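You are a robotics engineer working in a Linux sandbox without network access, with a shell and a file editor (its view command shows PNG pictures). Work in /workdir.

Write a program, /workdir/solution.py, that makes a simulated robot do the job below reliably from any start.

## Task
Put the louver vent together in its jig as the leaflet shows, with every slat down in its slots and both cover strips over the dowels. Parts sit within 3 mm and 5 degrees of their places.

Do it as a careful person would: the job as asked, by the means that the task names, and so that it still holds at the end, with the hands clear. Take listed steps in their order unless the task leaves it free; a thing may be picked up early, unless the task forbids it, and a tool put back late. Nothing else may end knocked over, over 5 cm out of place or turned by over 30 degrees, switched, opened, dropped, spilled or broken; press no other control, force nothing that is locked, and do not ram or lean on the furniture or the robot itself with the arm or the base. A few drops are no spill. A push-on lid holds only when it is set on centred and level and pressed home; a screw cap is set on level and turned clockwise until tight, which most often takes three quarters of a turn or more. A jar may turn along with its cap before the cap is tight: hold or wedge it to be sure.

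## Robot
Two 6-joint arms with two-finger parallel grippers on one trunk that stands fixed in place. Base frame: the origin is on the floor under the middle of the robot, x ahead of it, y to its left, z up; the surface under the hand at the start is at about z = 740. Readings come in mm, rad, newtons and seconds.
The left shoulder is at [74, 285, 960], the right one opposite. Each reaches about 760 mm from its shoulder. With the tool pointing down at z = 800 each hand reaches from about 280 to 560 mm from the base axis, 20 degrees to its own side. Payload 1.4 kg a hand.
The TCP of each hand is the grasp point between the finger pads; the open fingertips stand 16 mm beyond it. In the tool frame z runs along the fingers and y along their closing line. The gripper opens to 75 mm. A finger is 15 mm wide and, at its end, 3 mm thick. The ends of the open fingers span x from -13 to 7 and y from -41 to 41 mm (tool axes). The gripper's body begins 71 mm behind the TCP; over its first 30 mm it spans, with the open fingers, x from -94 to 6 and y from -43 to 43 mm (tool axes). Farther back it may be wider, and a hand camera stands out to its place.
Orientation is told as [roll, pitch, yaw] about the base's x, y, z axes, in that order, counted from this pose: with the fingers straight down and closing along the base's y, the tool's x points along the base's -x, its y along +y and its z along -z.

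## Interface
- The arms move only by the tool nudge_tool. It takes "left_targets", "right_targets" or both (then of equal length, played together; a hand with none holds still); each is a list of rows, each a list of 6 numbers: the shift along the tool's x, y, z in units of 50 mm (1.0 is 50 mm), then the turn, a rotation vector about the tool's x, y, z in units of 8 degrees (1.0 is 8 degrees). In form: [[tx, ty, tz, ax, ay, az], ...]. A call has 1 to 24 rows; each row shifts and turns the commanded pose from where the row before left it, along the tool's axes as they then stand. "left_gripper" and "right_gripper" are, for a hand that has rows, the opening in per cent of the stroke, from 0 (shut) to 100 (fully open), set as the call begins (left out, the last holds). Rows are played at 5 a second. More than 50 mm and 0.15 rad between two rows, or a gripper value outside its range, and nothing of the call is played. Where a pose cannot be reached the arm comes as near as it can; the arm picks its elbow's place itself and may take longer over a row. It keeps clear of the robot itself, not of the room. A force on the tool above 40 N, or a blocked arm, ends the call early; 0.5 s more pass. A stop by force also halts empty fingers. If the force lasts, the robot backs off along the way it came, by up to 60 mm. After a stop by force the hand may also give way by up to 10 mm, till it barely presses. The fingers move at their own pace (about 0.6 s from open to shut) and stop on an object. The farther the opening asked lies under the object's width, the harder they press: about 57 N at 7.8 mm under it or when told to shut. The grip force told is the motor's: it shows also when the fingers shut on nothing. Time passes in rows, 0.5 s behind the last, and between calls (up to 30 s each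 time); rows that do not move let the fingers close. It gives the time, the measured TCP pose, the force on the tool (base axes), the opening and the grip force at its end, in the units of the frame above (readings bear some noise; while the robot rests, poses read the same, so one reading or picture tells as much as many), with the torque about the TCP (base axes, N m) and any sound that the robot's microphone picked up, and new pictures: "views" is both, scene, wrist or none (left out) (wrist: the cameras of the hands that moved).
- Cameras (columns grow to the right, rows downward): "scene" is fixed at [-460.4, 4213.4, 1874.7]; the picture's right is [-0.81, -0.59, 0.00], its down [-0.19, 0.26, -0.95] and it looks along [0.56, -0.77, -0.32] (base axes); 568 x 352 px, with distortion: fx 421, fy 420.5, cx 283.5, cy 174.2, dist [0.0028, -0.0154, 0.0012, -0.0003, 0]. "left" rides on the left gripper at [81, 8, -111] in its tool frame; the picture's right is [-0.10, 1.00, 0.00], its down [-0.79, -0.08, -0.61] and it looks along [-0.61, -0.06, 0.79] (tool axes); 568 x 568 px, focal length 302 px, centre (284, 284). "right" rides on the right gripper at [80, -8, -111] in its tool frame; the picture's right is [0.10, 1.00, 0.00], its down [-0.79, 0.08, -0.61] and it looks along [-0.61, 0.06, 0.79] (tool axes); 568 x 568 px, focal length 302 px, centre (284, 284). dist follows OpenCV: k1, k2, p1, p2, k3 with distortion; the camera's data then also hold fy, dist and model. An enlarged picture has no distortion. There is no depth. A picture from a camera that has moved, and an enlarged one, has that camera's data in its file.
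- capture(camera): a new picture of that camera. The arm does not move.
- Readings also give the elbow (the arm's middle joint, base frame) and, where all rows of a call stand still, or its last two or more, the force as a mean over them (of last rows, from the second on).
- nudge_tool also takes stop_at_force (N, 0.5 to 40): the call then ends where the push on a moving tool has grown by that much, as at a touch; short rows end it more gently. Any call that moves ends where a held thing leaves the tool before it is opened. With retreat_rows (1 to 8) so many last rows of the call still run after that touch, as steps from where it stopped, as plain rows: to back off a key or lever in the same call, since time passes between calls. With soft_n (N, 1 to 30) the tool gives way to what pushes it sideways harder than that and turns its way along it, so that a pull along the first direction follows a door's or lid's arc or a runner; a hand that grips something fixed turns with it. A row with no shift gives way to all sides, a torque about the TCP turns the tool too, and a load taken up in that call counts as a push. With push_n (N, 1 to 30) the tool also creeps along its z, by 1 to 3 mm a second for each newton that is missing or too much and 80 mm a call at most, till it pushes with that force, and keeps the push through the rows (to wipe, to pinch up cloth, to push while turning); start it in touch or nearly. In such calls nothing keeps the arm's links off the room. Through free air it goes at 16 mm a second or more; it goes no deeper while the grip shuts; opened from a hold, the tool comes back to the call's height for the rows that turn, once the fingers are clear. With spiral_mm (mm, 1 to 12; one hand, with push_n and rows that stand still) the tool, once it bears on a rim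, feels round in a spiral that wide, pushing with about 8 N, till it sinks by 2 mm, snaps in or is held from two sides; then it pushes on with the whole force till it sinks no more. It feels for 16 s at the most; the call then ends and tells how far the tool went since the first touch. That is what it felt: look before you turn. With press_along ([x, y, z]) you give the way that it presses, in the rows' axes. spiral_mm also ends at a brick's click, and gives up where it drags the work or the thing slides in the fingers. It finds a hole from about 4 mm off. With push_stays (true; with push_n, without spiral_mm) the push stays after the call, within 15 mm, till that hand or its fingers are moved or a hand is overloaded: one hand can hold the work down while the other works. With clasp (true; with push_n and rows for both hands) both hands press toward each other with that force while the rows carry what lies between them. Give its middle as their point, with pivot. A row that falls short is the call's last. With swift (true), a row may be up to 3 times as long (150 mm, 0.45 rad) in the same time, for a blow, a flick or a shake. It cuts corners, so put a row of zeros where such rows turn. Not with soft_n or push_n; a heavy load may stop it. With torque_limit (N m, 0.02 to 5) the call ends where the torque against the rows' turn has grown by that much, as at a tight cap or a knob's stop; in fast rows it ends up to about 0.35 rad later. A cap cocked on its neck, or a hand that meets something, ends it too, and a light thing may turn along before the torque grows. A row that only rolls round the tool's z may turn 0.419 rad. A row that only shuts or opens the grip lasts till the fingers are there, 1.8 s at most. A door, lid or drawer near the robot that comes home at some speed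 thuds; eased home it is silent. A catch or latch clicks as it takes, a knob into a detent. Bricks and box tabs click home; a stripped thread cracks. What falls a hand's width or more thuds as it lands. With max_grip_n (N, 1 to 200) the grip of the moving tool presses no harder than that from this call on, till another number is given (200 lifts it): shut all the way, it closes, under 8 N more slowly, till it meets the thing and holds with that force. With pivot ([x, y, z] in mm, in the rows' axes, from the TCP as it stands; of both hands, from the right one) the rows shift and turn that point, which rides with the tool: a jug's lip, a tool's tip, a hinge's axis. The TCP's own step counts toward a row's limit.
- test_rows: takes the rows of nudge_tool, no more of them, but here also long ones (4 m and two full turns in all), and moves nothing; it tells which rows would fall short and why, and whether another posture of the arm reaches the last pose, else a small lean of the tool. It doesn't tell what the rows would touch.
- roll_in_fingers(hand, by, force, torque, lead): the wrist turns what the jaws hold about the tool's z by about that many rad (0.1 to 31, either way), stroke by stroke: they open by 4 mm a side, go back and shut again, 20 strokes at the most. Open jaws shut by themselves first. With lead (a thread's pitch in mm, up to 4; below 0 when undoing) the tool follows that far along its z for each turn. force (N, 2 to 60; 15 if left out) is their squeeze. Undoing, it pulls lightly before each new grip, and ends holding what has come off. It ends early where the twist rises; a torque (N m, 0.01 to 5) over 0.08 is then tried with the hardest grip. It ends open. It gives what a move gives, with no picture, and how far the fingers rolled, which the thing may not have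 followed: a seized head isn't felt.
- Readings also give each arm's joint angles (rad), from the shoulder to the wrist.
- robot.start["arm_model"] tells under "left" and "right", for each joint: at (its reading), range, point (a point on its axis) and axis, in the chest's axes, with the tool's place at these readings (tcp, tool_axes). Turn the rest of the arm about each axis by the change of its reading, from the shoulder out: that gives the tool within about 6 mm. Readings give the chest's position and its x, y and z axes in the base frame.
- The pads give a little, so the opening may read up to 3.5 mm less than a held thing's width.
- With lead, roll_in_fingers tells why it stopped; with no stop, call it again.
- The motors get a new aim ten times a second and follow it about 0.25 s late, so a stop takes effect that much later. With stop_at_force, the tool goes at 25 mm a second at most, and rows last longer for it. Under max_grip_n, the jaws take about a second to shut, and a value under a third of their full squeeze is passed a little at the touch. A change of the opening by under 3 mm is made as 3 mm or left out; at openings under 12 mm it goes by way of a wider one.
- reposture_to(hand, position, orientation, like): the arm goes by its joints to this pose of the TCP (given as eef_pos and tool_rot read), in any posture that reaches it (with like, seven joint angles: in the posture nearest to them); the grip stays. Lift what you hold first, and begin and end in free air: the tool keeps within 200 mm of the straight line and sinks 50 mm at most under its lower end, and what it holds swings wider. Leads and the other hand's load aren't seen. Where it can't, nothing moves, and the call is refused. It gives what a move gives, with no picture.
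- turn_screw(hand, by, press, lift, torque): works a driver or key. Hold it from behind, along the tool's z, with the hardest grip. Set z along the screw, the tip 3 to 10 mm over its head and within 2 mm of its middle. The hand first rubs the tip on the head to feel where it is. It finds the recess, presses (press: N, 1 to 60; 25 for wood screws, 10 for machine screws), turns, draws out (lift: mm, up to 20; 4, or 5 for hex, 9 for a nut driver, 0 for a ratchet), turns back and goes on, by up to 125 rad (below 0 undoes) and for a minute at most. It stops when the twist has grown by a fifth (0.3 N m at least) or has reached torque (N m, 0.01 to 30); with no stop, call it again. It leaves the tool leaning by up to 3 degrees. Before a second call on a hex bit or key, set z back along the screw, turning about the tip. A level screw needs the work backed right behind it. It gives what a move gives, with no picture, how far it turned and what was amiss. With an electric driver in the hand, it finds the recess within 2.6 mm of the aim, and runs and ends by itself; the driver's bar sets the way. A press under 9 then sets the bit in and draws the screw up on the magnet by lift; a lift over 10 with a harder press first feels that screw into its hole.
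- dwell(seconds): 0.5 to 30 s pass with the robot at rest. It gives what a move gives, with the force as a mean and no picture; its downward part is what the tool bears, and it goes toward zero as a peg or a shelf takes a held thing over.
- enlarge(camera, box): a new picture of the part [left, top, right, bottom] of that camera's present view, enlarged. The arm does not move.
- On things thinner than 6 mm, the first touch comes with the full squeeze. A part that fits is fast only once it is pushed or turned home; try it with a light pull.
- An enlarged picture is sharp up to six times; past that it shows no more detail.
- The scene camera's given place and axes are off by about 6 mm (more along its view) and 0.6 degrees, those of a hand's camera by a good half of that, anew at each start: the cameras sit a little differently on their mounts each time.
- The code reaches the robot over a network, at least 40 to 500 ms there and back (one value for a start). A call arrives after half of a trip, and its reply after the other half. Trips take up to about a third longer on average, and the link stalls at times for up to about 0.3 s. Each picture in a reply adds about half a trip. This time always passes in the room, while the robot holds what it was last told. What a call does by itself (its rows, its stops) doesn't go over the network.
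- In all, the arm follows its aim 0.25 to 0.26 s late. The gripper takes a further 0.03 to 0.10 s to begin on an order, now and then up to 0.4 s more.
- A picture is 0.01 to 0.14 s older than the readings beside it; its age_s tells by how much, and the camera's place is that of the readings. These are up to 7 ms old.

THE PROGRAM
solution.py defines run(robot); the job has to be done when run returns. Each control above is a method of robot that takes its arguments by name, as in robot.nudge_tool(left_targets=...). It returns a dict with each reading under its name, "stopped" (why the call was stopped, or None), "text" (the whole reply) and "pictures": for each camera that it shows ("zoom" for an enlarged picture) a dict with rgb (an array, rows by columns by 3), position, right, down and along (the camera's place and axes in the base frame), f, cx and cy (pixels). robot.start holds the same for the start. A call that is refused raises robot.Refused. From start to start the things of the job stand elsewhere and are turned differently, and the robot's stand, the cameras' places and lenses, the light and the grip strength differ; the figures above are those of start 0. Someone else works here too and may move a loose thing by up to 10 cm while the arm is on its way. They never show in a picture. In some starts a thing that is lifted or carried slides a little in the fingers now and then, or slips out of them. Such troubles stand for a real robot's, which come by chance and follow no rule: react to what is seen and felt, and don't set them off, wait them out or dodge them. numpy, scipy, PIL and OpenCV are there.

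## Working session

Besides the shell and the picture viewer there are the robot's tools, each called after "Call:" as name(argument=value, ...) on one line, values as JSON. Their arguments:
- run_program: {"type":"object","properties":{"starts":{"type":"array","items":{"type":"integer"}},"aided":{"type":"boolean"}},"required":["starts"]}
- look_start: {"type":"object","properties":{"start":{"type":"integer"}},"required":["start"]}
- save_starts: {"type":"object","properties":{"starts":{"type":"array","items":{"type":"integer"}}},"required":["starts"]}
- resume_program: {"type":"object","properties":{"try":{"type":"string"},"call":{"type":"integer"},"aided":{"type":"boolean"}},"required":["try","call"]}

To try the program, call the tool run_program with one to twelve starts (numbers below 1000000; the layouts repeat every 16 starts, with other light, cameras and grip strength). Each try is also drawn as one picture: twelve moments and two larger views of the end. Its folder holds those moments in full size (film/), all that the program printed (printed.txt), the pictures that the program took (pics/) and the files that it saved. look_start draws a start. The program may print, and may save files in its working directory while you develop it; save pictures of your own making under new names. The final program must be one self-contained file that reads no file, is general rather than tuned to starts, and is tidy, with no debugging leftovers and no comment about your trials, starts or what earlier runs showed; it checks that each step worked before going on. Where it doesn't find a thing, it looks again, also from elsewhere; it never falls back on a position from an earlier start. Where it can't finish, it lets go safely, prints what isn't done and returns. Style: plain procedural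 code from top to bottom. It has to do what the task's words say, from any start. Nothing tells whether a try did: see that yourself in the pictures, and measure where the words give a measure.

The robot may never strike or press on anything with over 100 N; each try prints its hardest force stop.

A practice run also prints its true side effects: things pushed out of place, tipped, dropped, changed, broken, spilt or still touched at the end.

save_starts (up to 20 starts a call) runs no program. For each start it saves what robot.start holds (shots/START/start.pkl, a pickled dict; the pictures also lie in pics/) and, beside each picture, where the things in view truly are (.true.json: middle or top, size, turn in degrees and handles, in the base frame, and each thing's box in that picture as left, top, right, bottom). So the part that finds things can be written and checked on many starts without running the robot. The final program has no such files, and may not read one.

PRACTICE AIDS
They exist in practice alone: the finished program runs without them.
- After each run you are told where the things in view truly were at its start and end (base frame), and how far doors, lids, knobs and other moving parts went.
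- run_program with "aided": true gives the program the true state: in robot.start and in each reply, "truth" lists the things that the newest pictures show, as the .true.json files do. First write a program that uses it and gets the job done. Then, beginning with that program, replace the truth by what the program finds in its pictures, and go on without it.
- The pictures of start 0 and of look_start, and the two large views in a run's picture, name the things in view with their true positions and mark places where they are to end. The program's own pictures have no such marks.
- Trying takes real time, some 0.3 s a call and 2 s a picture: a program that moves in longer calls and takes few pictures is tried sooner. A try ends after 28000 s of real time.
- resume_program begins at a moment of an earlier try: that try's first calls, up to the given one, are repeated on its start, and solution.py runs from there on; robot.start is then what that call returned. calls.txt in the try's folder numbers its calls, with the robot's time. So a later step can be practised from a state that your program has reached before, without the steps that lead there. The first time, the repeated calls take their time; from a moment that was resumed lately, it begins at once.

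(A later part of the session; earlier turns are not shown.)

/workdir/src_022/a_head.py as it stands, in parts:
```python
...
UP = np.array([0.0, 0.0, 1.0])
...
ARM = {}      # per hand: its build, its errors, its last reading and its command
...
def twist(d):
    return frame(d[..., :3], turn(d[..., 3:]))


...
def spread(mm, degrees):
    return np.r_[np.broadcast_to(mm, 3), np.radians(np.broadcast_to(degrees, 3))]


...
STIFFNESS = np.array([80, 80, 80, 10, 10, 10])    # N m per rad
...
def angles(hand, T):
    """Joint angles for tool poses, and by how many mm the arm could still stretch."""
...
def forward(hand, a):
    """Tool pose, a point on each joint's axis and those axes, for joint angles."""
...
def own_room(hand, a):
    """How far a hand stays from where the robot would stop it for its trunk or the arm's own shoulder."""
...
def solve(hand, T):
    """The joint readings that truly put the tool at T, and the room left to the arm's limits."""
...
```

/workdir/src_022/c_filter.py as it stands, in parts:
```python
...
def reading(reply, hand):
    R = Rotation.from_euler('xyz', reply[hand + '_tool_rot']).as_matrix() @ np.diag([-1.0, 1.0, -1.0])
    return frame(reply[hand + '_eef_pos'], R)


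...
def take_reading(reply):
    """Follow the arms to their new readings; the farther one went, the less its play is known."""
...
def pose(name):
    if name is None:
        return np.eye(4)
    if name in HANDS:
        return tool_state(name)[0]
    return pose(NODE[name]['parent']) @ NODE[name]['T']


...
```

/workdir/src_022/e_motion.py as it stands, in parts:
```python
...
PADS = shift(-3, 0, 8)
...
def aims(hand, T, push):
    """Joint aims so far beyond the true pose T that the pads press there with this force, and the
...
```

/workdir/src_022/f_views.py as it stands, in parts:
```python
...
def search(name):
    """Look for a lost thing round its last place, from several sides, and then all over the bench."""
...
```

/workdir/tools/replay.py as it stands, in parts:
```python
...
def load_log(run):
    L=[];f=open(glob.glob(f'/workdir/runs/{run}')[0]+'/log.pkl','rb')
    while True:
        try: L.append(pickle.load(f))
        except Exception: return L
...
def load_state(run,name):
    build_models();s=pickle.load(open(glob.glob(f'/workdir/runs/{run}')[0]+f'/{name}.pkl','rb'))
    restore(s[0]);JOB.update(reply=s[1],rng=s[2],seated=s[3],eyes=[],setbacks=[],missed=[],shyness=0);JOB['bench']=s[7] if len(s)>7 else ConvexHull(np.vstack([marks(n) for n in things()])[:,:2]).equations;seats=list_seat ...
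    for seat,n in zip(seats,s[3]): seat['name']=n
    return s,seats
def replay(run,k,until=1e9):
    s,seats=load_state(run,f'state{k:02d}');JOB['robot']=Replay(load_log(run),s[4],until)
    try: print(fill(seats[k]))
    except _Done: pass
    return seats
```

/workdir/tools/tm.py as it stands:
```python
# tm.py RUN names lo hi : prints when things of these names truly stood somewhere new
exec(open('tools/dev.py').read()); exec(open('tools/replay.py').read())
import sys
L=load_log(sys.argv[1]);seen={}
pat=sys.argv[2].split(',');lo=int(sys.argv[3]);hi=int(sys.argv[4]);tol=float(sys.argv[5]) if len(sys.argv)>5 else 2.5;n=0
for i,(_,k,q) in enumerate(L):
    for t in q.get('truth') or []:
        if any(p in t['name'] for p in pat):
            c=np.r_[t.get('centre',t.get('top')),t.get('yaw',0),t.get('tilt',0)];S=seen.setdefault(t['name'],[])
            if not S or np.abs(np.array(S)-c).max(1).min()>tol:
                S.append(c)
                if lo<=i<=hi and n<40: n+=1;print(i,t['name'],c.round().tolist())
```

```bash
cd /workdir; awk -F'[][]' '$2>=361 && $2<=400' runs/022_start208/trace.txt | cut -c1-150; python3 tools/tm.py 022_start208 dowel 284 400 0.6 | grep -v block; echo; awk -F'[][]' '$2>=350 && $2<=445' runs/022_start223/trace.txt | cut -c1-150; cat src/g_grasps.py
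```

```text
[361]   refit dowel 1 True v [91, 93] moved [ 3.   0.2 -1.  -0.   1.8  0.3] tally [12, 14, 5, 6] [12, 14, 7, 10]
[361]   off [-0.1  0.1  3.   1.7  0.4  3. ] F 
[361]   drive_again []
[361]   park ['right']
[368]   grip l 0 -> 8.6 56.2N
[370]   off [-0.8 -0.7  2.  -0.2 -0.2  2. ] F [3.3, 0.4, 3.6]
[371]   off [-1.3 -1.5  2.4 -0.4 -1.   2.4] F [0.7, -0.9, 0.4]
[372]   off [-1.6 -2.4  0.2 -0.7 -1.5  0.2] F [1.7, 0.3, 10.0]
[373]   off [-2.  -1.   1.8 -1.  -0.3  1.8] F [-1.5, 0.9, -0.3]
[374]   off [-1.8 -3.6 -1.3 -0.5 -2.3 -1.4] F [0.7, 0.5, 12.7]
[375]   off [-2.1 -2.4  1.3 -1.  -1.7  1.3] F [-0.8, 0.9, 0.1]
[376]   off [-2.1 -4.5 -4.4 -1.  -2.9 -4.5] F [-1.3, 1.3, 16.4]
[377]   off [-1.9 -1.9 -0.8 -1.  -1.2 -0.8] F [1.2, 0.8, 0.4]
[378]   grip l 25 -> 24.4 0.0N
[384]   refit dowel 1 True v [94, 96] moved [-0.4  0.   0.1  0.  -0.1 -0.1] tally [0, 0, 0, 0] [13, 16, 4, 6]
[384]   off [-0.1  0.2 -0.4 -0.2  0.1 -0.4] F 
[384] SEAT 5 near left dowel t=1066 cpu=42
[385] LEG dowel 4 right cost 10.4 tip [15.5  0.   2.8] z [-0.97, 0.0, 0.26] open 30 askew 0 stop [496.1 -62.7 928.3] aloft True
[389]   refit dowel 4 True v [98] moved [ 0.   0.   0.  -0.   0.   0.1] tally [22, 33, 0, 0]
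[393]   refit dowel 4 True v [100] moved [ 0.   0.  -0.  -0.   0.  -0.2] tally [15, 22, 4, 6]
[396]   settle r 2 [-1.6 -0.2 -0.2 -0.1 -0.   0.1]
[398]   grip r 0 -> 8.3 57.0N
284 dowel [561.0, 270.0, 817.0, -105.0, 180.0]
285 dowel [560.0, 270.0, 816.0, -105.0, 180.0]
287 dowel [560.0, 270.0, 814.0, -105.0, 180.0]
289 dowel [560.0, 270.0, 811.0, -105.0, 179.0]
290 dowel [560.0, 270.0, 811.0, -105.0, 180.0]
291 dowel [560.0, 270.0, 799.0, -105.0, 179.0]
293 dowel [560.0, 269.0, 785.0, -104.0, 179.0]
303 dowel [560.0, 269.0, 785.0, -105.0, 179.0]
311 dowel [560.0, 269.0, 785.0, -105.0, 180.0]
312 dowel [560.0, 270.0, 785.0, -104.0, 179.0]
314 dowel [562.0, 270.0, 785.0, -103.0, 177.0]
318 dowel [561.0, 271.0, 787.0, -104.0, 176.0]
319 dowel [560.0, 270.0, 785.0, -50.0, 176.0]
343 dowel [561.0, 269.0, 786.0, -50.0, 179.0]
344 dowel [562.0, 269.0, 785.0, 5.0, 178.0]
345 dowel [562.0, 269.0, 784.0, 4.0, 177.0]
346 dowel [562.0, 269.0, 785.0, 4.0, 177.0]
347 dowel [561.0, 270.0, 785.0, 5.0, 178.0]
369 dowel [561.0, 269.0, 784.0, 60.0, 179.0]
371 dowel [560.0, 269.0, 784.0, 60.0, 179.0]
374 dowel [560.0, 269.0, 783.0, 61.0, 179.0]
376 dowel [560.0, 269.0, 781.0, 61.0, 179.0]
399 dowel [351.0, -349.0, 803.0, -123.0, 0.0]
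400 dowel [349.0, -348.0, 843.0, -123.0, 0.0]

[350]   off [-0.2  0.5 33.8 -0.1  0.3 33.8] F [-0.7, 0.0, 0.5]
[351]   off [-1.6 -0.4 30.4 -1.5 -0.3 30.4] F [-0.4, -0.2, 9.3]
[352]   off [ 0.3  0.1 33.6  0.4  0.1 33.6] F [0.4, -0.3, 0.3]
[353]   off [-2.6 -0.1 29.  -2.3 -0.1 29. ] F [0.3, -0.4, 12.1]
[354]   off [-0.5 -0.2 33.1 -0.2 -0.3 33.1] F [0.6, 0.2, -0.1]
[355]   off [-3.4 -0.6 26.2 -2.7 -0.5 26.2] F [0.2, -0.3, 13.3]
[356]   off [-0.4 -0.  31.7 -0.1 -0.  31.7] F [-0.1, -1.2, -0.6]
[357]   off [-4.4 -0.3 22.4 -3.8 -0.1 22.4] F [0.9, -0.1, 12.6]
[358]   off [-0.6  0.2 28.6 -0.4  0.2 28.6] F [0.2, 0.4, 0.6]
[359]   off [-4.6 -0.  18.2 -4.   0.1 18.2] F [1.8, -1.1, 14.0]
[360]   off [-0.7 -0.8 25.5 -0.4 -0.7 25.5] F [0.9, -0.7, -0.1]
[361]   off [-4.7 -0.3 15.7 -4.1 -0.1 15.7] F [2.1, 0.1, 17.3]
[362]   off [-0.8 -0.1 23.4 -0.6 -0.  23.4] F [1.0, 0.6, -0.1]
[363]   off [-4.9 -0.4  9.9 -4.6 -0.3  9.9] F [1.6, -0.2, 14.2]
[364]   off [-0.5 -0.  19.2 -0.2 -0.2 19.2] F [0.3, -0.9, 0.3]
[365]   off [-4.6 -0.2  4.6 -4.3 -0.   4.6] F [1.3, -0.2, 15.0]
[366]   off [-0.9 -0.7 13.5 -0.9 -0.8 13.5] F [0.4, 0.1, 0.0]
[367]   grip l 24 -> 24.5 0.2N
[374]   refit dowel 4 True v [80, 82] moved [ 5.2  0.1  0.6  0.  -2.  -0.6] tally [11, 14, 6, 6] [16, 19, 3, 4]
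[374]   off [ 0.5  0.3  5.2 -1.5 -0.3  5.2] F 
[382]   refit dowel 4 True v [84, 86] moved [ 5.5 -0.2  0.9  0.  -1.6 -0.5] tally [9, 13, 5, 5] [16, 19, 3, 4]
[382]   off [ 0.1 -0.   5.5 -1.6 -0.5  5.4] F 
[382]   drive_again []
[386]   grip l 0 -> 8.5 54.5N
[388]   off [-4.  -3.8  4.4 -2.3 -2.3  4.4] F [2.1, 5.0, 1.7]
[389]   off [-3.7 -4.4  5.7 -1.7 -2.6  5.7] F [0.8, 5.2, -1.0]
[390]   off [-4.  -4.3  4.1 -2.  -2.6  4.1] F [2.4, 5.6, 5.2]
[391]   off [-3.5 -4.8  6.5 -1.6 -2.8  6.4] F [2.2, 4.1, -0.5]
[392]   off [-4.1 -4.8  3.9 -2.1 -2.8  3.8] F [2.5, 4.9, 7.7]
[393]   off [-3.4 -5.3  7.7 -1.6 -3.2  7.6] F [1.4, 3.9, -1.0]
[394]   off [-4.1 -5.   3.6 -2.1 -3.   3.6] F [1.8, 4.7, 11.1]
[395]   off [-3.2 -5.4  8.  -1.4 -3.4  7.9] F [2.2, 5.5, -1.2]
[396]   off [-4.2 -5.1  3.1 -2.6 -3.1  3. ] F [1.9, 5.5, 13.0]
[397]   off [-3.2 -5.7  8.6 -1.3 -3.5  8.5] F [3.2, 4.7, -1.1]
[398]   off [-4.2 -5.3  2.6 -2.5 -3.   2.5] F [2.0, 4.0, 15.9]
[399]   off [-2.9 -5.8  9.6 -1.2 -3.5  9.5] F [3.6, 3.9, -0.6]
[400]   off [-4.2 -5.5  2.1 -2.6 -3.2  2. ] F [2.6, 4.2, 15.5]
[401]   off [-3.  -6.1  9.8 -1.3 -3.9  9.7] F [2.6, 4.5, -1.7]
[402]   off [-4.9 -5.6  1.3 -3.  -3.4  1.3] F [2.3, 4.1, 17.6]
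[403]   off [-3.  -6.3 10.2 -1.1 -3.8 10.1] F [2.8, 4.8, -2.2]
[404]   off [-6.  -5.5  0.6 -3.9 -3.3  0.5] F [1.7, 3.9, 17.9]
[405]   off [-2.9 -6.1 10.  -1.2 -3.9 10. ] F [3.1, 3.7, -2.1]
[406]   off [-4.9 -5.7  0.4 -2.9 -3.4  0.4] F [2.5, 6.0, 16.5]
[407]   off [-2.9 -6.5 10.5 -0.9 -4.1 10.4] F [3.3, 2.2, -1.5]
[408]   grip l 24 -> 24.8 1.6N
[415]   refit dowel 4 True v [88, 90] moved [ 3.6 -0.2  1.1  0.  -0.1 -0.8] tally [10, 14, 6, 6] [15, 19, 1, 4]
[415]   off [-1.   0.3  3.6 -1.  -0.6  3.6] F 
[423]   refit dowel 4 True v [92, 94] moved [ 3.9 -0.7  0.9  0.  -0.1 -0.8] tally [12, 14, 5, 6] [15, 19, 1, 4]
[423]   off [-0.7 -0.2  3.9 -0.8 -1.   3.9] F 
[423]   drive_again []
[428]   grip l 0 -> 8.5 54.5N
[430]   off [-4.4 -4.4  3.7 -1.9 -3.1  3.7] F [2.1, 4.4, 2.8]
[431]   off [-4.  -4.6  5.1 -1.4 -3.2  5. ] F [2.4, 4.3, 0.0]
[432]   off [-4.2 -5.   3.4 -1.5 -3.5  3.3] F [2.8, 4.1, 5.4]
[433]   off [-4.1 -5.1  5.7 -1.3 -3.4  5.6] F [3.5, 4.2, 0.8]
[434]   off [-4.3 -5.2  3.1 -1.7 -3.6  3. ] F [2.8, 5.5, 9.1]
[435]   off [-3.6 -5.3  6.6 -1.1 -3.7  6.5] F [2.6, 4.5, -0.1]
[436]   off [-4.5 -5.2  2.8 -1.8 -3.6  2.7] F [2.7, 5.4, 10.8]
[437]   off [-3.6 -5.6  7.8 -1.  -4.   7.7] F [2.9, 4.7, -2.9]
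[438]   off [-4.4 -5.3  2.6 -1.8 -3.5  2.5] F [3.2, 4.3, 13.9]
[439]   off [-3.8 -5.3  8.6 -1.2 -3.7  8.5] F [2.3, 2.2, -1.1]
[440]   off [-4.7 -5.2  2.2 -2.1 -3.4  2.1] F [2.9, 3.4, 13.5]
[441]   off [-3.7 -5.7  9.3 -0.9 -3.8  9.2] F [3.1, 3.4, -1.1]
[442]   off [-4.5 -5.6  1.2 -2.  -3.8  1.2] F [2.9, 3.8, 14.7]
[443]   off [-3.5 -5.9  8.8 -0.8 -4.1  8.7] F [3.8, 2.8, -1.7]
[444]   off [-5.9 -5.8  0.1 -3.1 -3.8 -0. ] F [3.1, 4.9, 15.7]
[445]   off [-3.7 -6.   8.7 -0.9 -4.1  8.6] F [3.6, 3.4, -1.0]


# ---------------------------------------------------------------- grasps and seats
# A grasp is the tool's pose in the part's frame. A seat's frame lies where the part's middle is to
# end, x along the part, y outward and z against the way in.

# Per kind: how deep the fingertips go, the off-centre distance that costs one point, the hover height.
HANDLING = {'near stile': (22, 50, 32), 'far stile': (22, 50, 32), 'rail': (22, 50, 42), 'strip': (20, 65, 36),
            'slat': (12, 45, 62), 'dowel': (14, 30, 55)}
EXTRA_LEG = 7.0
DOWEL_PUSHES = (4, 9, 14, 18, 22, 25, 28, 31, 34, 34)    # N, one after the other till it is home


def symmetries(kind):
    if kind == 'dowel':
        roll, flip = grid(np.arange(0, 360, 15), (0, 180))
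        return spin(x=roll) @ spin(z=flip)
    count = {'rail': 2, 'strip': 4, 'slat': 4}.get(kind, 1)
    return spin([0, 0, 180, 0], [0, 0, 0, 180], [0, 180, 0, 0])[:count]


def grasps(kind):
    """The grasps that differ by more than a symmetry, with their widths and costs."""
    depth, lever, _ = HANDLING[kind]
    x, y, z = MODEL[kind]['half']
    if kind == 'dowel':
        pitch = np.r_[np.arange(-60, 61, 15), np.tile([-105, -90, -75, 75, 90, 105], 2)]
        offset = np.r_[np.full(9, x - depth / 2), np.repeat([x - 11, 0], 6)]
        pad = np.where(np.abs(pitch) > 70, 12, 16 - depth / 2)
        G = shift(offset) @ spin(y=pitch - 90) @ shift(1, 0, -pad)
        return G, np.full(len(G), 2 * y), np.minimum((pitch / 30) ** 2, 5)
    rolls = (0, 90) if len(symmetries(kind)) == 4 else (0, 90, 180, 270)
    flips = (0, 180) if len(symmetries(kind)) == 1 else (0,)
    roll, flip, offset, pitch = grid(rolls, flips, np.linspace(12 - x, x - 12, 15), (-45, -35, -24, -12, 0, 12, 24, 35))
    across, high = np.where(roll % 180, z, y), np.where(roll % 180, y, z)
    tips = high - np.minimum(depth, 2 * high - np.minimum(high / 2.4, 2.5)) + 7.7 * np.abs(np.sin(np.radians(pitch)))
    G = spin(x=roll) @ shift(offset, 0, tips) @ spin(z=flip) @ spin(y=180 + pitch) @ shift(0.7, 0, -16)
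    return G, 2 * across, (offset / lever) ** 2 + (pitch / 35) ** 2 + 2.0 * (roll != 0)


def list_seats():
    """The seats in the jig's frame, in the leaflet's order, each with the points of others that it hangs on."""
    seats = {}

    def seat(title, kind, F, anchors=(), fit=np.eye(4)):
        anchors = [(seats[other], np.array(point, float)) for other, *point in anchors]
        seats[title] = dict(title=title, kind=kind, frame=shift(z=BOARD) @ F, fit=fit, anchors=anchors, name=None, leg=None)

    x, y = HOLE
    depths, sides = (('far', x), ('near', -x)), (('left', y), ('right', -y))
    for depth, X in depths:
        seat(depth + ' stile', depth + ' stile', shift(X, 0, 19) @ spin(z=-90 * np.sign(X)), fit=spin(z=180 * (X < 0)))
    for side, Y in sides:
        seat(side + ' rail', 'rail', shift(0, Y, 19) @ spin(z=180 * (Y < 0)), [(d + ' stile', X, Y, 30) for d, X in depths])
    for (side, Y), (depth, X) in itertools.product(sides, depths):
        seat(f'{depth} {side} dowel', 'dowel', shift(X, Y, 29), [(side + ' rail', X, Y, 50)], spin(y=-90))
    sunk = (19 - SLOT_FLOOR - 3 * np.sin(np.radians(SLANT))) / np.cos(np.radians(SLANT)) - 18
    for k, top in enumerate(SLOT_TOPS):
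        seat(f'slat {k + 1} from the left', 'slat', shift(0, -top, 38) @ spin(x=SLANT) @ shift(0, -0.4, -sunk),
             [(d + ' stile', X, -top, 50) for d, X in depths])
    for depth, X in depths:
        seat(depth + ' strip', 'strip', shift(X, 0, 44) @ spin(z=-90 * np.sign(X)),
             [(f'{depth} {side} dowel', X, Y, 68) for side, Y in sides])
    return list(seats.values())


def seat_frame(seat):
    """A seat's frame in the room, moved with the parts that it hangs on."""
    F = seat['frame']
    moves = [put(NODE[other['name']]['T'] @ inv(other['frame'] @ other['fit']), [point])[0] - point
             for other, point in seat['anchors']]
    if moves:
        F = shift(*np.mean(moves, 0)[:2]) @ F
    if len(moves) == 2:
        span = seat['anchors'][1][1] - seat['anchors'][0][1]
        F = frame(F[:3, 3], turn(UP * np.cross(span, moves[1] - moves[0])[2] / (span @ span)) @ F[:3, :3])
    return pose('jig') @ F


def leans(kind):
    """How a part may stand off its seat when it is let go, and what that costs."""
    if kind == 'slat':
        return shift(z=np.array([1.5, 10, 18, 26])), np.array([0, 1, 2, 3])
    roll = np.array({'dowel': [0], 'rail': [0, -3, -6]}.get(kind, [0, -3, 3, -6, 6, -9, 9] + [-12, 12] * (kind == 'strip')))
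    _, y, z = MODEL[kind]['half']
    lift = y * np.abs(np.sin(np.radians(roll))) + np.interp(np.abs(roll), (6, 9, 12), (0, 6.3, 8.5)) * (kind == 'strip')
    return shift(z=lift - z) @ spin(x=roll) @ shift(z=z), np.abs(roll) / 2.5 + (np.abs(roll) > 6) * (kind == 'strip')


def way_out(name):
    """The way in which a part is lifted: up, or a standing slat along its slots. None for a part in a hand."""
    z = pose(name)[:3, 2]
    if NODE[name]['parent'] in HANDS:
        return None
    return z * np.sign(z[2]) if NODE[name]['kind'] == 'slat' and abs(z[2]) > 0.6 else UP


def back_off(T, mm, way=UP):
    """A tool pose drawn back along a way in the room or, with None, along the fingers."""
    return T @ shift(z=-mm) if way is None else frame(mm * way) @ T


def reach_cost(hand, *tools):
    room = np.min([solve(hand, T)[1] for T in tools], 0)
    return np.where(room > 0, 2 * np.exp(-np.maximum(room, 0) / 8), np.inf)


def best_holds(hand, tools, away, costs, widths, spares, room):
    """For each grasp (first axis) its cheapest variant that the arm reaches with free open fingers."""
    best, variant, opening = np.full(len(tools), np.inf), np.zeros(len(tools), int), np.zeros(len(tools))
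    g, v = np.nonzero(costs < np.inf)
    costs = costs[g, v] + reach_cost(hand, tools[g, v], away[g, v])
    queue = np.argsort(costs)
    for _ in range(12):
        queue = queue[costs[queue] < np.minimum(best[g[queue]], best.min() + 10)]
        batch, queue = queue[:150], queue[150:]
        for width, (spare, extra) in itertools.product(np.unique(widths[g[batch]]), spares):
            k = batch[(widths[g[batch]] == width) & (costs[batch] + extra < best[g[batch]])]
            wide = min(width + spare, STROKE)
            a = solve(hand, np.array([tools[g[k], v[k]], away[g[k], v[k]]]))[0]
            for n, free in zip(k, room(balls(hand, a, wide)).min(0)):
                total = costs[n] + extra + max(3.5 - free, 0)
                if free > 0.2 and total < best[g[n]]:
                    best[g[n]], variant[g[n]], opening[g[n]] = total, v[n], wide
    return best, variant, opening


def ways_to_take(hand, name, G, widths, costs):
    """Per grasp: the cost, the tool's pose in the part's frame before the fingers shut, and the opening.

    What lies far off may be taken askew: it comes square to the pads as they shut."""
    kind, T, aloft = NODE[name]['kind'], pose(name), NODE[name]['parent'] in HANDS
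    rolls, yaws = [0, -8, 8, -16, 16, -23, 23, -30, 30], [0, -14, 14, -28, 28]
    if aloft or kind == 'dowel':
        rolls, yaws = [0], [0] if aloft or abs(T[2, 0]) > 0.5 else yaws + [-42, 42]
    elif kind == 'slat':
        rolls, yaws = [0, -4, 4, -8, 8, -12, 12, -16, 16, -20, 20], [0]
    s, roll, yaw = grid(np.arange(len(symmetries(kind))), rolls, yaws)
    tools = T @ symmetries(kind)[s] @ G[:, None]
    costs = np.where(aloft | (tools[..., 2, 2] < -0.3), costs[:, None] + np.abs(roll) / 5.5 + np.abs(yaw) / 8, np.inf)
    pads = frame(put(tools, [(-3, 0, 8)])[..., 0, :]) @ spin(z=np.degrees(np.arctan2(T[1, 0], T[0, 0])))
    tools = pads @ shift(z=np.abs(roll) / 7) @ spin(z=yaw) @ spin(x=roll) @ inv(pads) @ tools
    bodies, others = obstacles(), present_balls(OTHER[hand], False)

    def room(arms):
        free = clearance(arms, bodies)
        return np.minimum(free - 25, clearance(arms, [(T, kind)], others)) if aloft else free

    spares = ((20, 0), (28, 0.2), (37, 0.4), (13, 0.8), (7, 2.5))
    cost, v, opening = best_holds(hand, tools, back_off(tools, 35, way_out(name)), costs, widths, spares, room)
    return cost, inv(T) @ tools[np.arange(len(G)), v], opening


def ways_to_seat(hand, name, seat, G, widths, costs):
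    """Per grasp: the cost, the part's pose in the seat's frame as it is let go, and the opening."""
    kind, F = NODE[name]['kind'], seat_frame(seat)
    M, extra = leans(kind)
    m, s = grid(np.arange(len(M)), np.arange(len(symmetries(kind))))
    parts = M[m] @ seat['fit'] @ symmetries(kind)[s]
    tools = F @ parts @ G[:, None]
    away = F @ shift(z=HANDLING[kind][2] - 12 - M[m, 2, 3]) @ parts @ G[:, None]
    costs = np.where(tools[..., 2, 2] < -0.2, costs[:, None] + extra[m], np.inf)
    if kind == 'dowel':
        costs = costs + (aims(hand, tools, -DOWEL_PUSHES[-1] * UP)[1] / 0.62) ** 4
    bodies = obstacles([name])
    cost, v, opening = best_holds(hand, tools, away, costs, widths, ((16, 0), (9, 0.4)), lambda arms: clearance(arms, bodies))
    return cost, parts[v], opening


def self_clear(kind, G):
    """True where the hand's body and camera keep clear of the part that it holds."""
    body = np.concatenate([put(G, PALM_BALLS[:, :3]), np.tile(PALM_BALLS[:, 3:], (len(G), 1, 1))], -1)
    return clearance(body + (0, 0, 2000, 0), [(shift(z=2000), kind)]) > 3


def find_stopover(name, G, widths, giver, before, taker, after, aloft):
    """A leg to a place on the table or in the air from which a second grasp gets the part to its seat."""
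    rng, kind, count = JOB['rng'], NODE[name]['kind'], 30000
    S, bodies, way = symmetries(kind), obstacles([name]), None if aloft else UP
    i, j = (rng.choice(len(G), count, p=unit(np.exp((c.min() - c) / 6)) ** 2) for c in (before, after))
    if aloft:
        T = frame(rng.uniform((240, -160, 850), (520, 160, 930), (count, 3)), Rotation.random(count, rng).as_matrix())
    else:
        height = TABLE + MODEL[kind]['half'][2]
        places = vacant(name, rng.uniform((220, -450, 0), (680, 450, 360), (count, 3)), height)
        T, i, j = level_pose(places, height), i[:len(places)], j[:len(places)]
    give, take = T @ G[i], T @ S[rng.integers(len(S), size=len(T))] @ G[j]
    costs = before[i] + after[j] + reach_cost(giver, give, back_off(give, 45, way))
    outline = corners(MODEL[kind]['half'] * (not aloft))
    k = np.flatnonzero((costs < np.inf) & (over_bench(put(T, outline)).min(1) > (40 if aloft else -5)))
    costs = costs[k] + reach_cost(taker, take[k], back_off(take[k], 45, way))
    costs += EXTRA_LEG + aloft + np.linalg.norm(T[k, :3, 3] - pose(name)[:3, 3], axis=1) / 250
    if aloft:
        rough = np.vstack([PALM_BALLS[6::3], (0, 0, 8, 9), (-30, 0, -30, 25)])
        apart = np.linalg.norm(put(give[k], rough[:, :3])[:, :, None] - put(take[k], rough[:, :3])[:, None], axis=-1)
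        costs[(apart - rough[:, 3] - rough[:, 3:]).min((1, 2)) < 15] = np.inf
    for cost, n in zip(np.sort(costs[costs < np.inf])[:200], k[np.argsort(costs)]):
        giving = balls(giver, solve(giver, give[n])[0], widths[i[n]] + 16)
        taking = balls(taker, solve(taker, take[n])[0], widths[j[n]] + 20)
        loaded = balls(giver, solve(giver, shift(z=16 * (not aloft)) @ give[n])[0], widths[i[n]], (kind, inv(G[i[n]])))
        if (clearance(loaded, bodies) > (30 if aloft else 15)
                and clearance(np.vstack([giving, taking]), bodies) > (30 if aloft else 2)
                and (not aloft or clearance(taking, [], giving) > 8)):
            return [dict(cost=cost, hand=giver, grasp=i[n], stopover=T[n], aloft=aloft)]
    return []


def plan_leg(name, seat):
    """The next leg of a part's way to its seat: which hand takes it how, and where it goes. None if there is none."""
    kind, holder = NODE[name]['kind'], NODE[name]['parent']
    G, widths, costs = grasps(kind)
    costs = np.where(self_clear(kind, G), costs + JOB['rng'].uniform(0, len(JOB['setbacks']), len(G)), np.inf)
    if holder in HANDS:
        G, widths, costs = np.vstack([G, [inv(NODE[name]['T'])]]), np.r_[widths, ARM[holder]['width']], np.r_[costs, np.inf]
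    takes, puts, legs = {}, {}, []
    for hand in HANDS:
        own = np.where(np.arange(len(G)) == len(G) - 1, 0, np.inf)
        takes[hand] = (own,) if hand == holder else ways_to_take(hand, name, G, widths, costs + 5 * (holder in HANDS))
        puts[hand] = ways_to_seat(hand, name, seat, G, widths, takes[hand][0])
        misses = ARM[hand]['misses'] if hand == holder else 0
        legs.append(dict(cost=puts[hand][0].min() + misses ** 2, hand=hand, grasp=puts[hand][0].argmin()))
    if min(leg['cost'] for leg in legs) > EXTRA_LEG + 2:
        after = {hand: ways_to_seat(hand, name, seat, G, widths, costs)[0] for hand in HANDS}
        for giver, taker, aloft in itertools.product(HANDS, HANDS, (True, False)):
            least = takes[giver][0].min() + after[taker].min() + EXTRA_LEG
            if least < min(leg['cost'] for leg in legs) and (giver != taker if aloft else kind not in ('slat', 'dowel')):
                legs += find_stopover(name, G, widths, giver, takes[giver][0], taker, after[taker], aloft)
    leg = min(legs, key=lambda leg: leg['cost'])
    if np.isinf(leg['cost']):
        return None
    hand, g = leg['hand'], leg['grasp']
    leg.update(name=name, grasp=G[g], width=widths[g], part=puts[hand][1][g], release=puts[hand][2][g])
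    if hand != holder:
        leg.update(approach=takes[hand][1][g], opening=takes[hand][2][g])
    return leg
```

```bash
cd /workdir; awk -F'[][]' '$2>=445 && $2<=460' runs/022_start223/trace.txt | cut -c1-150; for r in runs/02[0-2]*; do python3 - $r <<'E'
import sys,re
T=open(sys.argv[1]+'/trace.txt').read().split('\n');seat=None;out=[]
for l in T:
    if 'SEAT' in l:
        seat=l.split('SEAT')[1].split()[0]
        if seat in '4567' and len(seat)==1: out.append([0,0,0])
    m=re.search(r'F \[(.*)\]',l)
    if m and seat in('4','5','6','7'):
        f=float(m.group(1).split(',')[2]);out[-1][0]=max(out[-1][0],f);out[-1][1]+=1
    if 'drive_again' in l: out[-1][2]+=1
print(sys.argv[1][5:],[(a,b//2,c) for a,b,c in out])
E
done
```

```text
[445]   off [-3.7 -6.   8.7 -0.9 -4.1  8.6] F [3.6, 3.4, -1.0]
[446]   off [-7.2 -5.5 -1.9 -4.3 -3.6 -2. ] F [2.8, 4.6, 17.5]
[447]   off [-3.5 -6.4  7.3 -0.6 -4.4  7.2] F [2.5, 4.7, -1.6]
[448]   off [-7.1 -5.4 -2.8 -4.2 -3.4 -2.9] F [2.6, 4.5, 18.1]
[449]   off [-3.4 -6.2  5.7 -0.5 -4.2  5.6] F [3.4, 3.4, -2.4]
[450]   grip l 24 -> 24.8 1.0N
[457]   refit dowel 4 True v [96, 98] moved [-0.3 -0.6  0.7  0.  -0.6 -0.5] tally [9, 12, 5, 6] [13, 17, 3, 4]
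[457]   off [-0.4 -0.4 -0.3 -1.  -0.8 -0.3] F 
[457] SEAT 6 far right dowel t=1657 cpu=49
[458] LEG dowel 2 right cost 0.9 tip [15.  0.  1.] z [-1.0, 0.0, 0.0] open 30 askew 0 lift 0.0 rel 26
020_start100 [(15.7, 5, 0), (24.7, 7, 0), (20.1, 6, 0), (16.0, 5, 0)]
020_start101 []
020_start102 [(19.3, 6, 0), (28.2, 10, 0), (17.5, 5, 0), (14.0, 5, 0)]
020_start103 [(16.2, 5, 0), (23.3, 10, 0), (19.7, 6, 0), (17.6, 6, 0)]
020_start104 [(13.5, 5, 0), (19.6, 5, 0), (19.3, 6, 0), (29.8, 10, 0)]
020_start105 [(14.4, 5, 0), (15.8, 5, 0), (20.1, 6, 0), (27.3, 10, 0)]
020_start96 [(12.8, 4, 0), (28.6, 9, 0), (20.4, 6, 0), (12.5, 5, 0)]
020_start98 [(17.3, 5, 0), (27.1, 10, 0), (19.5, 6, 0), (24.4, 7, 0)]
021_start100 [(33.6, 4, 0), (28.7, 8, 0), (16.0, 5, 0), (0, 0, 0)]
021_start106 [(0, 0, 0)]
021_start107 [(10.2, 4, 0), (15.9, 5, 0), (0, 0, 0)]
021_start108 [(15.3, 5, 0), (23.2, 10, 0), (21.4, 6, 0), (27.2, 10, 0)]
021_start109 [(11.9, 4, 0), (19.4, 6, 0), (16.7, 5, 0), (20.2, 6, 0)]
021_start111 [(21.9, 6, 0), (23.3, 10, 0), (17.1, 5, 0), (18.4, 6, 0)]
021_start97 [(16.9, 5, 0), (15.7, 5, 0), (15.8, 5, 0), (29.0, 9, 0)]
021_start99 [(16.8, 5, 0), (25.3, 7, 0), (22.4, 6, 0), (15.6, 5, 0)]
022_start208 [(16.4, 9, 3), (31.0, 10, 0), (19.6, 6, 0), (16.8, 5, 0)]
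022_start210 [(21.3, 6, 0), (26.1, 10, 0), (17.0, 5, 0), (25.2, 7, 0)]
022_start211 [(17.4, 5, 0), (24.6, 7, 0), (17.8, 5, 0), (12.2, 5, 0)]
022_start212 [(19.4, 6, 0), (12.5, 5, 0), (12.8, 4, 0), (17.6, 5, 0)]
022_start214 [(15.2, 5, 0), (26.7, 8, 0), (20.3, 6, 0), (22.5, 6, 0)]
022_start215 [(23.3, 6, 0), (22.3, 10, 0), (14.7, 5, 0), (30.1, 10, 0)]
022_start217 [(15.1, 5, 0), (21.4, 5, 0), (18.8, 5, 0), (28.3, 10, 0)]
022_start218 [(12.4, 4, 0), (28.5, 9, 0), (16.6, 5, 0), (17.0, 5, 0)]
022_start219 [(22.1, 6, 0), (17.3, 5, 0), (27.1, 7, 0), (11.7, 5, 0)]
022_start220 [(13.0, 5, 0), (17.4, 10, 0), (20.5, 6, 0), (24.1, 7, 0)]
022_start221 [(16.2, 5, 0), (26.3, 9, 0), (16.1, 5, 0), (15.0, 5, 0)]
022_start223 [(16.9, 5, 0), (18.1, 30, 2), (16.4, 5, 0), (20.9, 6, 0)]
```

```bash
cd /workdir; awk -F'[][]' '$2>=318 && $2<=350' runs/022_start223/trace.txt | grep -E "LEG|SEAT" | cut -c1-170; cat > /tmp/r2.py <<'E'
exec(open('tools/dev.py').read()); exec(open('tools/replay.py').read())
run=sys.argv[1];s,seats=load_state(run,sys.argv[2]);L=load_log(run)
h=sys.argv[3];cmd=ARM[h]['command']
for i in range(s[4]+1,int(sys.argv[5])):
    n,k,q=L[i]
    if n=='nudge_tool' and h+'_targets' in k:
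        for row in k[h+'_targets']: cmd=cmd@twist(np.array(row)*spread(50,8))
        if q['stopped'] or 'out of reach' in q['text']: cmd=reading(q,h)
        if i>=int(sys.argv[4]):
            a,b=angles(h,cmd)[0],angles(h,reading(q,h))[0];T,p,ax=forward(h,b)
            J=np.cross((T@PADS)[:3,3]-p,UP)*ax;J=J.sum(1)/1000
            print(i,len(k[h+'_targets']),'a',b,'d',(a-b),'far %.0f'%np.linalg.norm((cmd-T)[:3,3]),'F',q[h+'_wrist_force'],'per joint',((a-b)*STIFFNESS/J)[[1,2,3,4]].round())
E
python3 /tmp/r2.py 022_start223 state05 left 349 367;  python3 /tmp/r2.py 022_start215 state05 left 290 340 | awk 'NR%2==0' | tail -12
```

```text
[322] LEG dowel 4 left cost 5.4 tip [15.   0.  -0.8] z [-0.97, 0.0, -0.26] open 30 askew 0 lift 0.0 rel 26
[333] LEG dowel 4 left cost 0.0 tip [15.   0.  -0.8] z [-0.97, 0.0, -0.26] lift 0.0 rel 24
349 10 a [-0.18 -1.74  2.28  0.98  0.27 -1.47] d [-0.01  0.02  0.02  0.01 -0.   -0.  ] far 13 F [0.0, 0.3, 6.4] per joint [-7. -7. -7. -1.]
350 10 a [-0.18 -1.74  2.27  0.99  0.27 -1.47] d [-0.01 -0.01  0.    0.01  0.   -0.  ] far 2 F [-0.7, 0.0, 0.5] per joint [ 2. -0. -8.  1.]
351 11 a [-0.18 -1.73  2.29  0.97  0.26 -1.47] d [-0.01  0.03  0.03  0.01 -0.   -0.01] far 20 F [-0.4, -0.2, 9.3] per joint [-11. -11. -12.  -0.]
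352 11 a [-0.18 -1.73  2.27  0.98  0.27 -1.47] d [-0.01 -0.01  0.    0.01  0.   -0.01] far 2 F [0.4, -0.3, 0.3] per joint [ 3. -1. -6.  6.]
353 12 a [-0.18 -1.73  2.29  0.97  0.26 -1.48] d [-0.01  0.03  0.04  0.01 -0.   -0.  ] far 25 F [0.3, -0.4, 12.1] per joint [-13. -14. -16.  -4.]
354 11 a [-0.18 -1.73  2.27  0.98  0.27 -1.47] d [-0.   -0.01  0.    0.    0.   -0.01] far 1 F [0.6, 0.2, -0.1] per joint [ 4. -1. -4.  4.]
355 13 a [-0.18 -1.71  2.29  0.96  0.26 -1.48] d [-0.    0.03  0.05  0.02 -0.   -0.  ] far 30 F [0.2, -0.3, 13.3] per joint [-12. -17. -34.  -5.]
356 12 a [-0.18 -1.73  2.27  0.98  0.27 -1.47] d [-0.01 -0.01  0.01  0.    0.   -0.  ] far 1 F [-0.1, -1.2, -0.6] per joint [ 4. -2. -1.  5.]
357 13 a [-0.18 -1.71  2.31  0.94  0.26 -1.48] d [-0.01  0.03  0.04  0.03 -0.   -0.  ] far 32 F [0.9, -0.1, 12.6] per joint [-15. -16. -56.  -6.]
358 12 a [-0.18 -1.72  2.28  0.96  0.27 -1.47] d [-0.01 -0.01  0.    0.    0.   -0.01] far 1 F [0.2, 0.4, 0.6] per joint [ 3. -1. -4.  6.]
359 14 a [-0.18 -1.7   2.32  0.92  0.26 -1.48] d [-0.01  0.04  0.05  0.04 -0.01 -0.  ] far 36 F [1.8, -1.1, 14.0] per joint [-16. -18. -67. -10.]
360 13 a [-0.18 -1.71  2.29  0.95  0.26 -1.47] d [-0.01 -0.01  0.    0.    0.01 -0.  ] far 1 F [0.9, -0.7, -0.1] per joint [ 4. -2. -1.  9.]
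361 15 a [-0.18 -1.69  2.32  0.9   0.26 -1.48] d [-0.01  0.04  0.06  0.04 -0.01  0.  ] far 41 F [2.1, 0.1, 17.3] per joint [-20. -22. -63. -13.]
362 13 a [-0.18 -1.71  2.3   0.93  0.27 -1.48] d [-0.01 -0.01  0.    0.    0.   -0.  ] far 1 F [1.0, 0.6, -0.1] per joint [ 3. -0. -5.  5.]
363 15 a [-0.18 -1.68  2.34  0.87  0.26 -1.49] d [-0.    0.04  0.05  0.06 -0.01  0.01] far 44 F [1.6, -0.2, 14.2] per joint [-20. -19. -87. -17.]
364 14 a [-0.18 -1.69  2.31  0.91  0.27 -1.48] d [-0.   -0.01  0.01 -0.    0.    0.  ] far 1 F [0.3, -0.9, 0.3] per joint [ 3. -2.  1.  2.]
365 15 a [-0.18 -1.66  2.35  0.84  0.26 -1.49] d [-0.01  0.04  0.05  0.07 -0.01  0.01] far 44 F [1.3, -0.2, 15.0] per joint [-17. -19. -97. -16.]
366 14 a [-0.19 -1.68  2.32  0.88  0.27 -1.48] d [ 0. -0. -0.  0.  0. -0.] far 1 F [0.4, 0.1, 0.0] per joint [ 1.  0. -6.  1.]
307 18 a [ 0.03 -1.04  1.72  1.26 -1.17 -1.28] d [-0.01 -0.01 -0.   -0.01  0.   -0.02] far 3 F [-0.3, 0.1, 0.3] per joint [ 2.  1. -2. -0.]
309 5 a [-0.05 -1.08  1.81  0.98 -1.19 -1.52] d [-0.01 -0.   -0.01 -0.   -0.   -0.01] far 3 F [-0.2, 0.4, -0.9] per joint [ 1.  3. -1.  0.]
314 7 a [-0.14 -1.75  2.2   1.08 -0.26  1.43] d [-0.01  0.   -0.01  0.    0.01 -0.  ] far 3 F [0.7, -0.4, 0.9] per joint [ -0.   2. -11. -12.]
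323 16 a [-0.17 -1.75  2.25  1.02 -0.24  1.4 ] d [-0.01  0.   -0.01  0.01  0.   -0.01] far 3 F [-0.6, -0.4, -0.3] per joint [ -2.   4.  -8. -34.]
325 9 a [-0.17 -1.72  2.26  0.98 -0.24  1.4 ] d [-0.01  0.01  0.    0.01  0.01 -0.01] far 5 F [0.3, 0.1, 3.8] per joint [ -4.  -1. -13. -36.]
327 10 a [-0.17 -1.72  2.27  0.97 -0.24  1.4 ] d [-0.02  0.02  0.01  0.01  0.01 -0.02] far 12 F [0.8, 0.6, 7.8] per joint [ -8.  -5. -20. -40.]
329 12 a [-0.17 -1.71  2.28  0.96 -0.24  1.4 ] d [-0.02  0.03  0.03  0.01  0.   -0.02] far 20 F [1.2, -0.3, 11.4] per joint [-11.  -9. -34. -34.]
331 12 a [-0.17 -1.7   2.28  0.95 -0.23  1.4 ] d [-0.01  0.03  0.03  0.02  0.   -0.02] far 25 F [0.5, -1.3, 12.7] per joint [-13. -12. -69. -31.]
333 13 a [-0.17 -1.69  2.3   0.92 -0.24  1.4 ] d [-0.01  0.03  0.03  0.04  0.01 -0.02] far 28 F [0.2, -0.7, 12.2] per joint [ -14.  -11. -135.  -41.]
335 14 a [-0.17 -1.66  2.31  0.9  -0.23  1.41] d [-0.01  0.02  0.04  0.05  0.   -0.02] far 33 F [1.4, -0.7, 13.9] per joint [ -11.  -15. -385.  -37.]
337 14 a [-0.17 -1.65  2.33  0.85 -0.24  1.41] d [-0.02  0.03  0.04  0.06  0.01 -0.03] far 37 F [2.2, -0.6, 12.3] per joint [ -14.  -15. -240.  -45.]
339 15 a [-0.17 -1.62  2.35  0.81 -0.23  1.4 ] d [-0.01  0.03  0.04  0.07  0.   -0.02] far 41 F [2.2, -0.5, 13.6] per joint [ -12.  -17. -433.  -36.]/tmp/r2.py:12: RuntimeWarning: divide by zero encountered in divide
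  print(i,len(k[h+'_targets']),'a',b,'d',(a-b),'far %.0f'%np.linalg.norm((cmd-T)[:3,3]),'F',q[h+'_wrist_force'],'per joint',((a-b)*STIFFNESS/J)[[1,2,3,4]].round())
/tmp/r2.py:12: RuntimeWarning: divide by zero encountered in divide
  print(i,len(k[h+'_targets']),'a',b,'d',(a-b),'far %.0f'%np.linalg.norm((cmd-T)[:3,3]),'F',q[h+'_wrist_force'],'per joint',((a-b)*STIFFNESS/J)[[1,2,3,4]].round())
```

```bash
cd /workdir; cat > /tmp/r3.py <<'E'
exec(open('tools/dev.py').read()); exec(open('tools/replay.py').read())
run=sys.argv[1];s,seats=load_state(run,sys.argv[2]);L=load_log(run);h=sys.argv[3]
for i in map(int,sys.argv[4:]):
    take_reading(L[i][2]);T=pose(h);a=ARM[h]['angles']
    print(i,T[:3,3],'own',own_room(h,a))
    for N in (10,20,27,34,45):
        b,st=aims(h,T,-UP*N);print('   ',N,b-solve(h,T)[0],round(float(st),2),'own',round(float(own_room(h,b)),1),(forward(h,b)[0]-forward(h,a)[0])[:3,3])
E
python3 /tmp/r3.py 022_start223 state06 left 364;python3 /tmp/r3.py 022_start215 state06 left 338
```

```text
364 [250.37 265.75 832.53] own 66.6790236450487
    10 [ 0.    0.02  0.03 -0.   -0.01 -0.  ] 0.07 own 55.0 [-13.05   1.4   -9.05]
    20 [ 0.    0.04  0.05 -0.   -0.01 -0.  ] 0.15 own 43.6 [-26.32   2.86 -17.29]
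    27 [ 0.    0.06  0.07 -0.   -0.01 -0.  ] 0.2 own 35.5 [-35.83   3.92 -22.6 ]
    34 [ 0.    0.07  0.09 -0.   -0.02 -0.  ] 0.25 own 27.5 [-45.52   5.02 -27.52]
    45 [ 0.    0.1   0.12 -0.   -0.02 -0.01] 0.5 own 14.9 [-61.05   6.79 -34.44]
338 [256.23 270.3  827.51] own 64.81930504455649
    10 [0.   0.02 0.03 0.   0.   0.  ] 0.08 own 52.9 [-13.9    2.55  -8.87]
    20 [0.   0.04 0.05 0.01 0.   0.  ] 0.15 own 41.0 [-28.08   5.17 -16.86]
    27 [0.   0.06 0.07 0.01 0.   0.  ] 0.21 own 32.8 [-38.23   7.03 -21.93]
    34 [0.   0.08 0.09 0.01 0.   0.  ] 0.26 own 24.5 [-48.54   8.93 -26.56]
    45 [0.   0.1  0.11 0.01 0.   0.  ] 0.61 own 11.6 [-65.02  11.95 -32.94]
```

```bash
cd /workdir; grep -H -E "STOPPED|TEXT" runs/022*/trace.txt | grep -v start208 | cut -c10-220 | sed 's/the commanded pose is now the measured one//'; awk -F'[][]' '$2>=520 && $2<=580' runs/022_start221/trace.txt | cut -c1-150;  awk -F'[][]' '$2>=440 && $2<=456' runs/022_start219/trace.txt | cut -c1-150; awk -F'[][]' '$2>=580 && $2<=596' runs/022_start218/trace.txt | cut -c1-150
```

```text
start210/trace.txt:[175]   STOPPED stopped in row 7 (right hand): the held thing left the tool; 
start210/trace.txt:[195]   STOPPED stopped in row 7 (right hand): the held thing left the tool; 
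start212/trace.txt:[518]   STOPPED stopped in row 20 (left hand): the held thing left the tool; 
start218/trace.txt:[847]   STOPPED stopped in row 8 (left hand): the held thing left the tool; 
start220/trace.txt:[720]   TEXT right hand out of reach, approached as far as the arm can: row 6 (row 6: joint 6 at its end (1 is at the shoulder); short by 3.0 mm and 0.105 rad)
start221/trace.txt:[734]   STOPPED stopped in row 3 (right hand): the held thing left the tool; 
start223/trace.txt:[143]   STOPPED stopped in row 6 (left hand): the held thing left the tool; 
start223/trace.txt:[824]   TEXT right hand out of reach, approached as far as the arm can: row 4 (row 4: the arm would meet the robot's body; short by 3.0 mm and 0.0 rad)
[520] LEG slat 1 left cost 0.0 tip [-12.    0.    8.8] z [0.41, 0.0, -0.91] lift 1.5 rel 21
[522]   settle l 1 [ 1.4  0.5  1.2 -0.1  0.3 -0. ]
[529]   refit slat 1 True v [122, 123] moved [-0.1  0.3 -0.5  0.7  0.4  0.3] tally [5, 8, 12, 16] [24, 34, 3, 4]
[532]   settle l 3 [-0.4  1.3 -0.4  0.   0.1 -0.1]
[534]   off [ 0.2  0.3 24.5  0.2  0.2 25.3] F [-0.3, -0.6, 0.2]
[535]   off [-0.3  0.9  0.6 -0.3  0.8  0.6] F [-0.7, 1.2, -0.4]
[539]   refit slat 1 True v [125] moved [-1.6  0.3 11.1  0.5  8.5  0.1] tally [3, 4, 4, 11]
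[539]   off [-0.5  0.3 26.2 -2.5  0.4 -1.2] F [0.0, -0.4, -0.2]
[541] SETBACK in put_in : the slat 1 did not go in
[542] LEG slat 1 left cost 1.0 tip [-10.   -0.4  -3.4] z [0.54, -0.02, -0.84] lift 1.5 rel 21
[550]   refit slat 1 True v [127, 128] moved [  3.9  -0.6 -11.5  -0.1  -8.4  -0.2] tally [8, 10, 12, 16] [23, 34, 3, 4]
[550] SETBACK in put_in : the slat 1 had slid in the fingers
[551] LEG slat 1 left cost 4.0 tip [-12.5   0.1  10. ] z [0.41, -0.02, -0.91] lift 1.5 rel 21
[559]   refit slat 1 True v [130, 131] moved [-0.1 -0.   0.3  0.1 -0.2  0. ] tally [13, 23, 11, 16] [23, 34, 3, 4]
[563]   off [-0.4  1.  23.6 -0.4  0.8 23.8] F [-0.1, 0.8, 0.0]
[564]   off [-0.1  1.4  1.  -0.1  1.8  1.9] F [0.2, 0.4, 0.1]
[568]   refit slat 1 True v [133] moved [ 0.  -0.1 -0.3 -0.1  0.  -0. ] tally [12, 13, 0, 0]
[568]   off [0.  0.4 2.5 0.  1.2 3.3] F [-1.0, 0.2, -0.6]
[569]   grip l 21 -> 21.1 0.0N
[576]   refit slat 1 True v [135, 137] moved [ 0.3 -0.2 -0.8  2.3  0.  -0.1] tally [32, 35, 0, 0] [33, 51, 1, 1]
[576]   off [ 0.3 -0.1 -0.8  0.3 -0.3 -0.8] F 
[576] SEAT 9 slat 2 from the left t=1685 cpu=62
[577] LEG slat 2 right cost 0.5 tip [-0.6  0.   8.8] z [0.41, 0.0, -0.91] open 26 askew 0 lift 1.5 rel 22
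[440]   settle r 1 [ 2.7 -1.2  0.3  0.   0.3 -0. ]
[445]   refit slat 8 True v [97, 98] moved [ 0.2 -0.1 -0.6 -0.3 -0.6 -0.2] tally [26, 50, 14, 16] [17, 25, 0, 1]
[449]   off [-0.1  5.2 32.5 -0.1  4.6 32.3] F [-3.0, -2.9, 3.5]
[450]   off [ 0.1  3.3 32.5  0.1  4.5 32.6] F [-0.1, -0.4, 2.0]
[451]   off [-0.5  2.4 31.  -0.5  4.2 32.3] F [-0.6, -2.7, 3.0]
[453] SETBACK in put_in : the slat 8 did not go in
[454] LEG slat 8 right cost 1.1 tip [-0.8  0.1  6.6] z [-0.01, 0.01, -1.0] lift 1.5 rel 21
[580]   settle r 1 [ 0.7 -2.2  0.9  0.3  0.1 -0. ]
[585]   refit slat 6 True v [132, 133] moved [ 1.2 -0.1 -0.9 -0.2 -0.5 -0.2] tally [47, 55, 11, 12] [22, 34, 0, 2]
[588]   settle r 3 [-0.2 -0.2  0.5  0.  -0.   0.1]
[590]   off [ 3.1  6.1 32.1  3.1  7.7 32.5] F [0.4, -0.4, 0.7]
[591]   off [ 0.3  4.  32.1  0.3  6.9 32.9] F [0.2, -0.9, 2.5]
[592]   off [-0.4  4.9 31.  -0.4  7.3 31. ] F [-2.2, -4.4, 3.4]
[594] SETBACK in put_in : the slat 6 did not go in
[595] LEG slat 6 right cost 1.0 tip [-1.8  0.1  9.8] z [0.4, 0.01, -0.92] lift 1.5 rel 21
```

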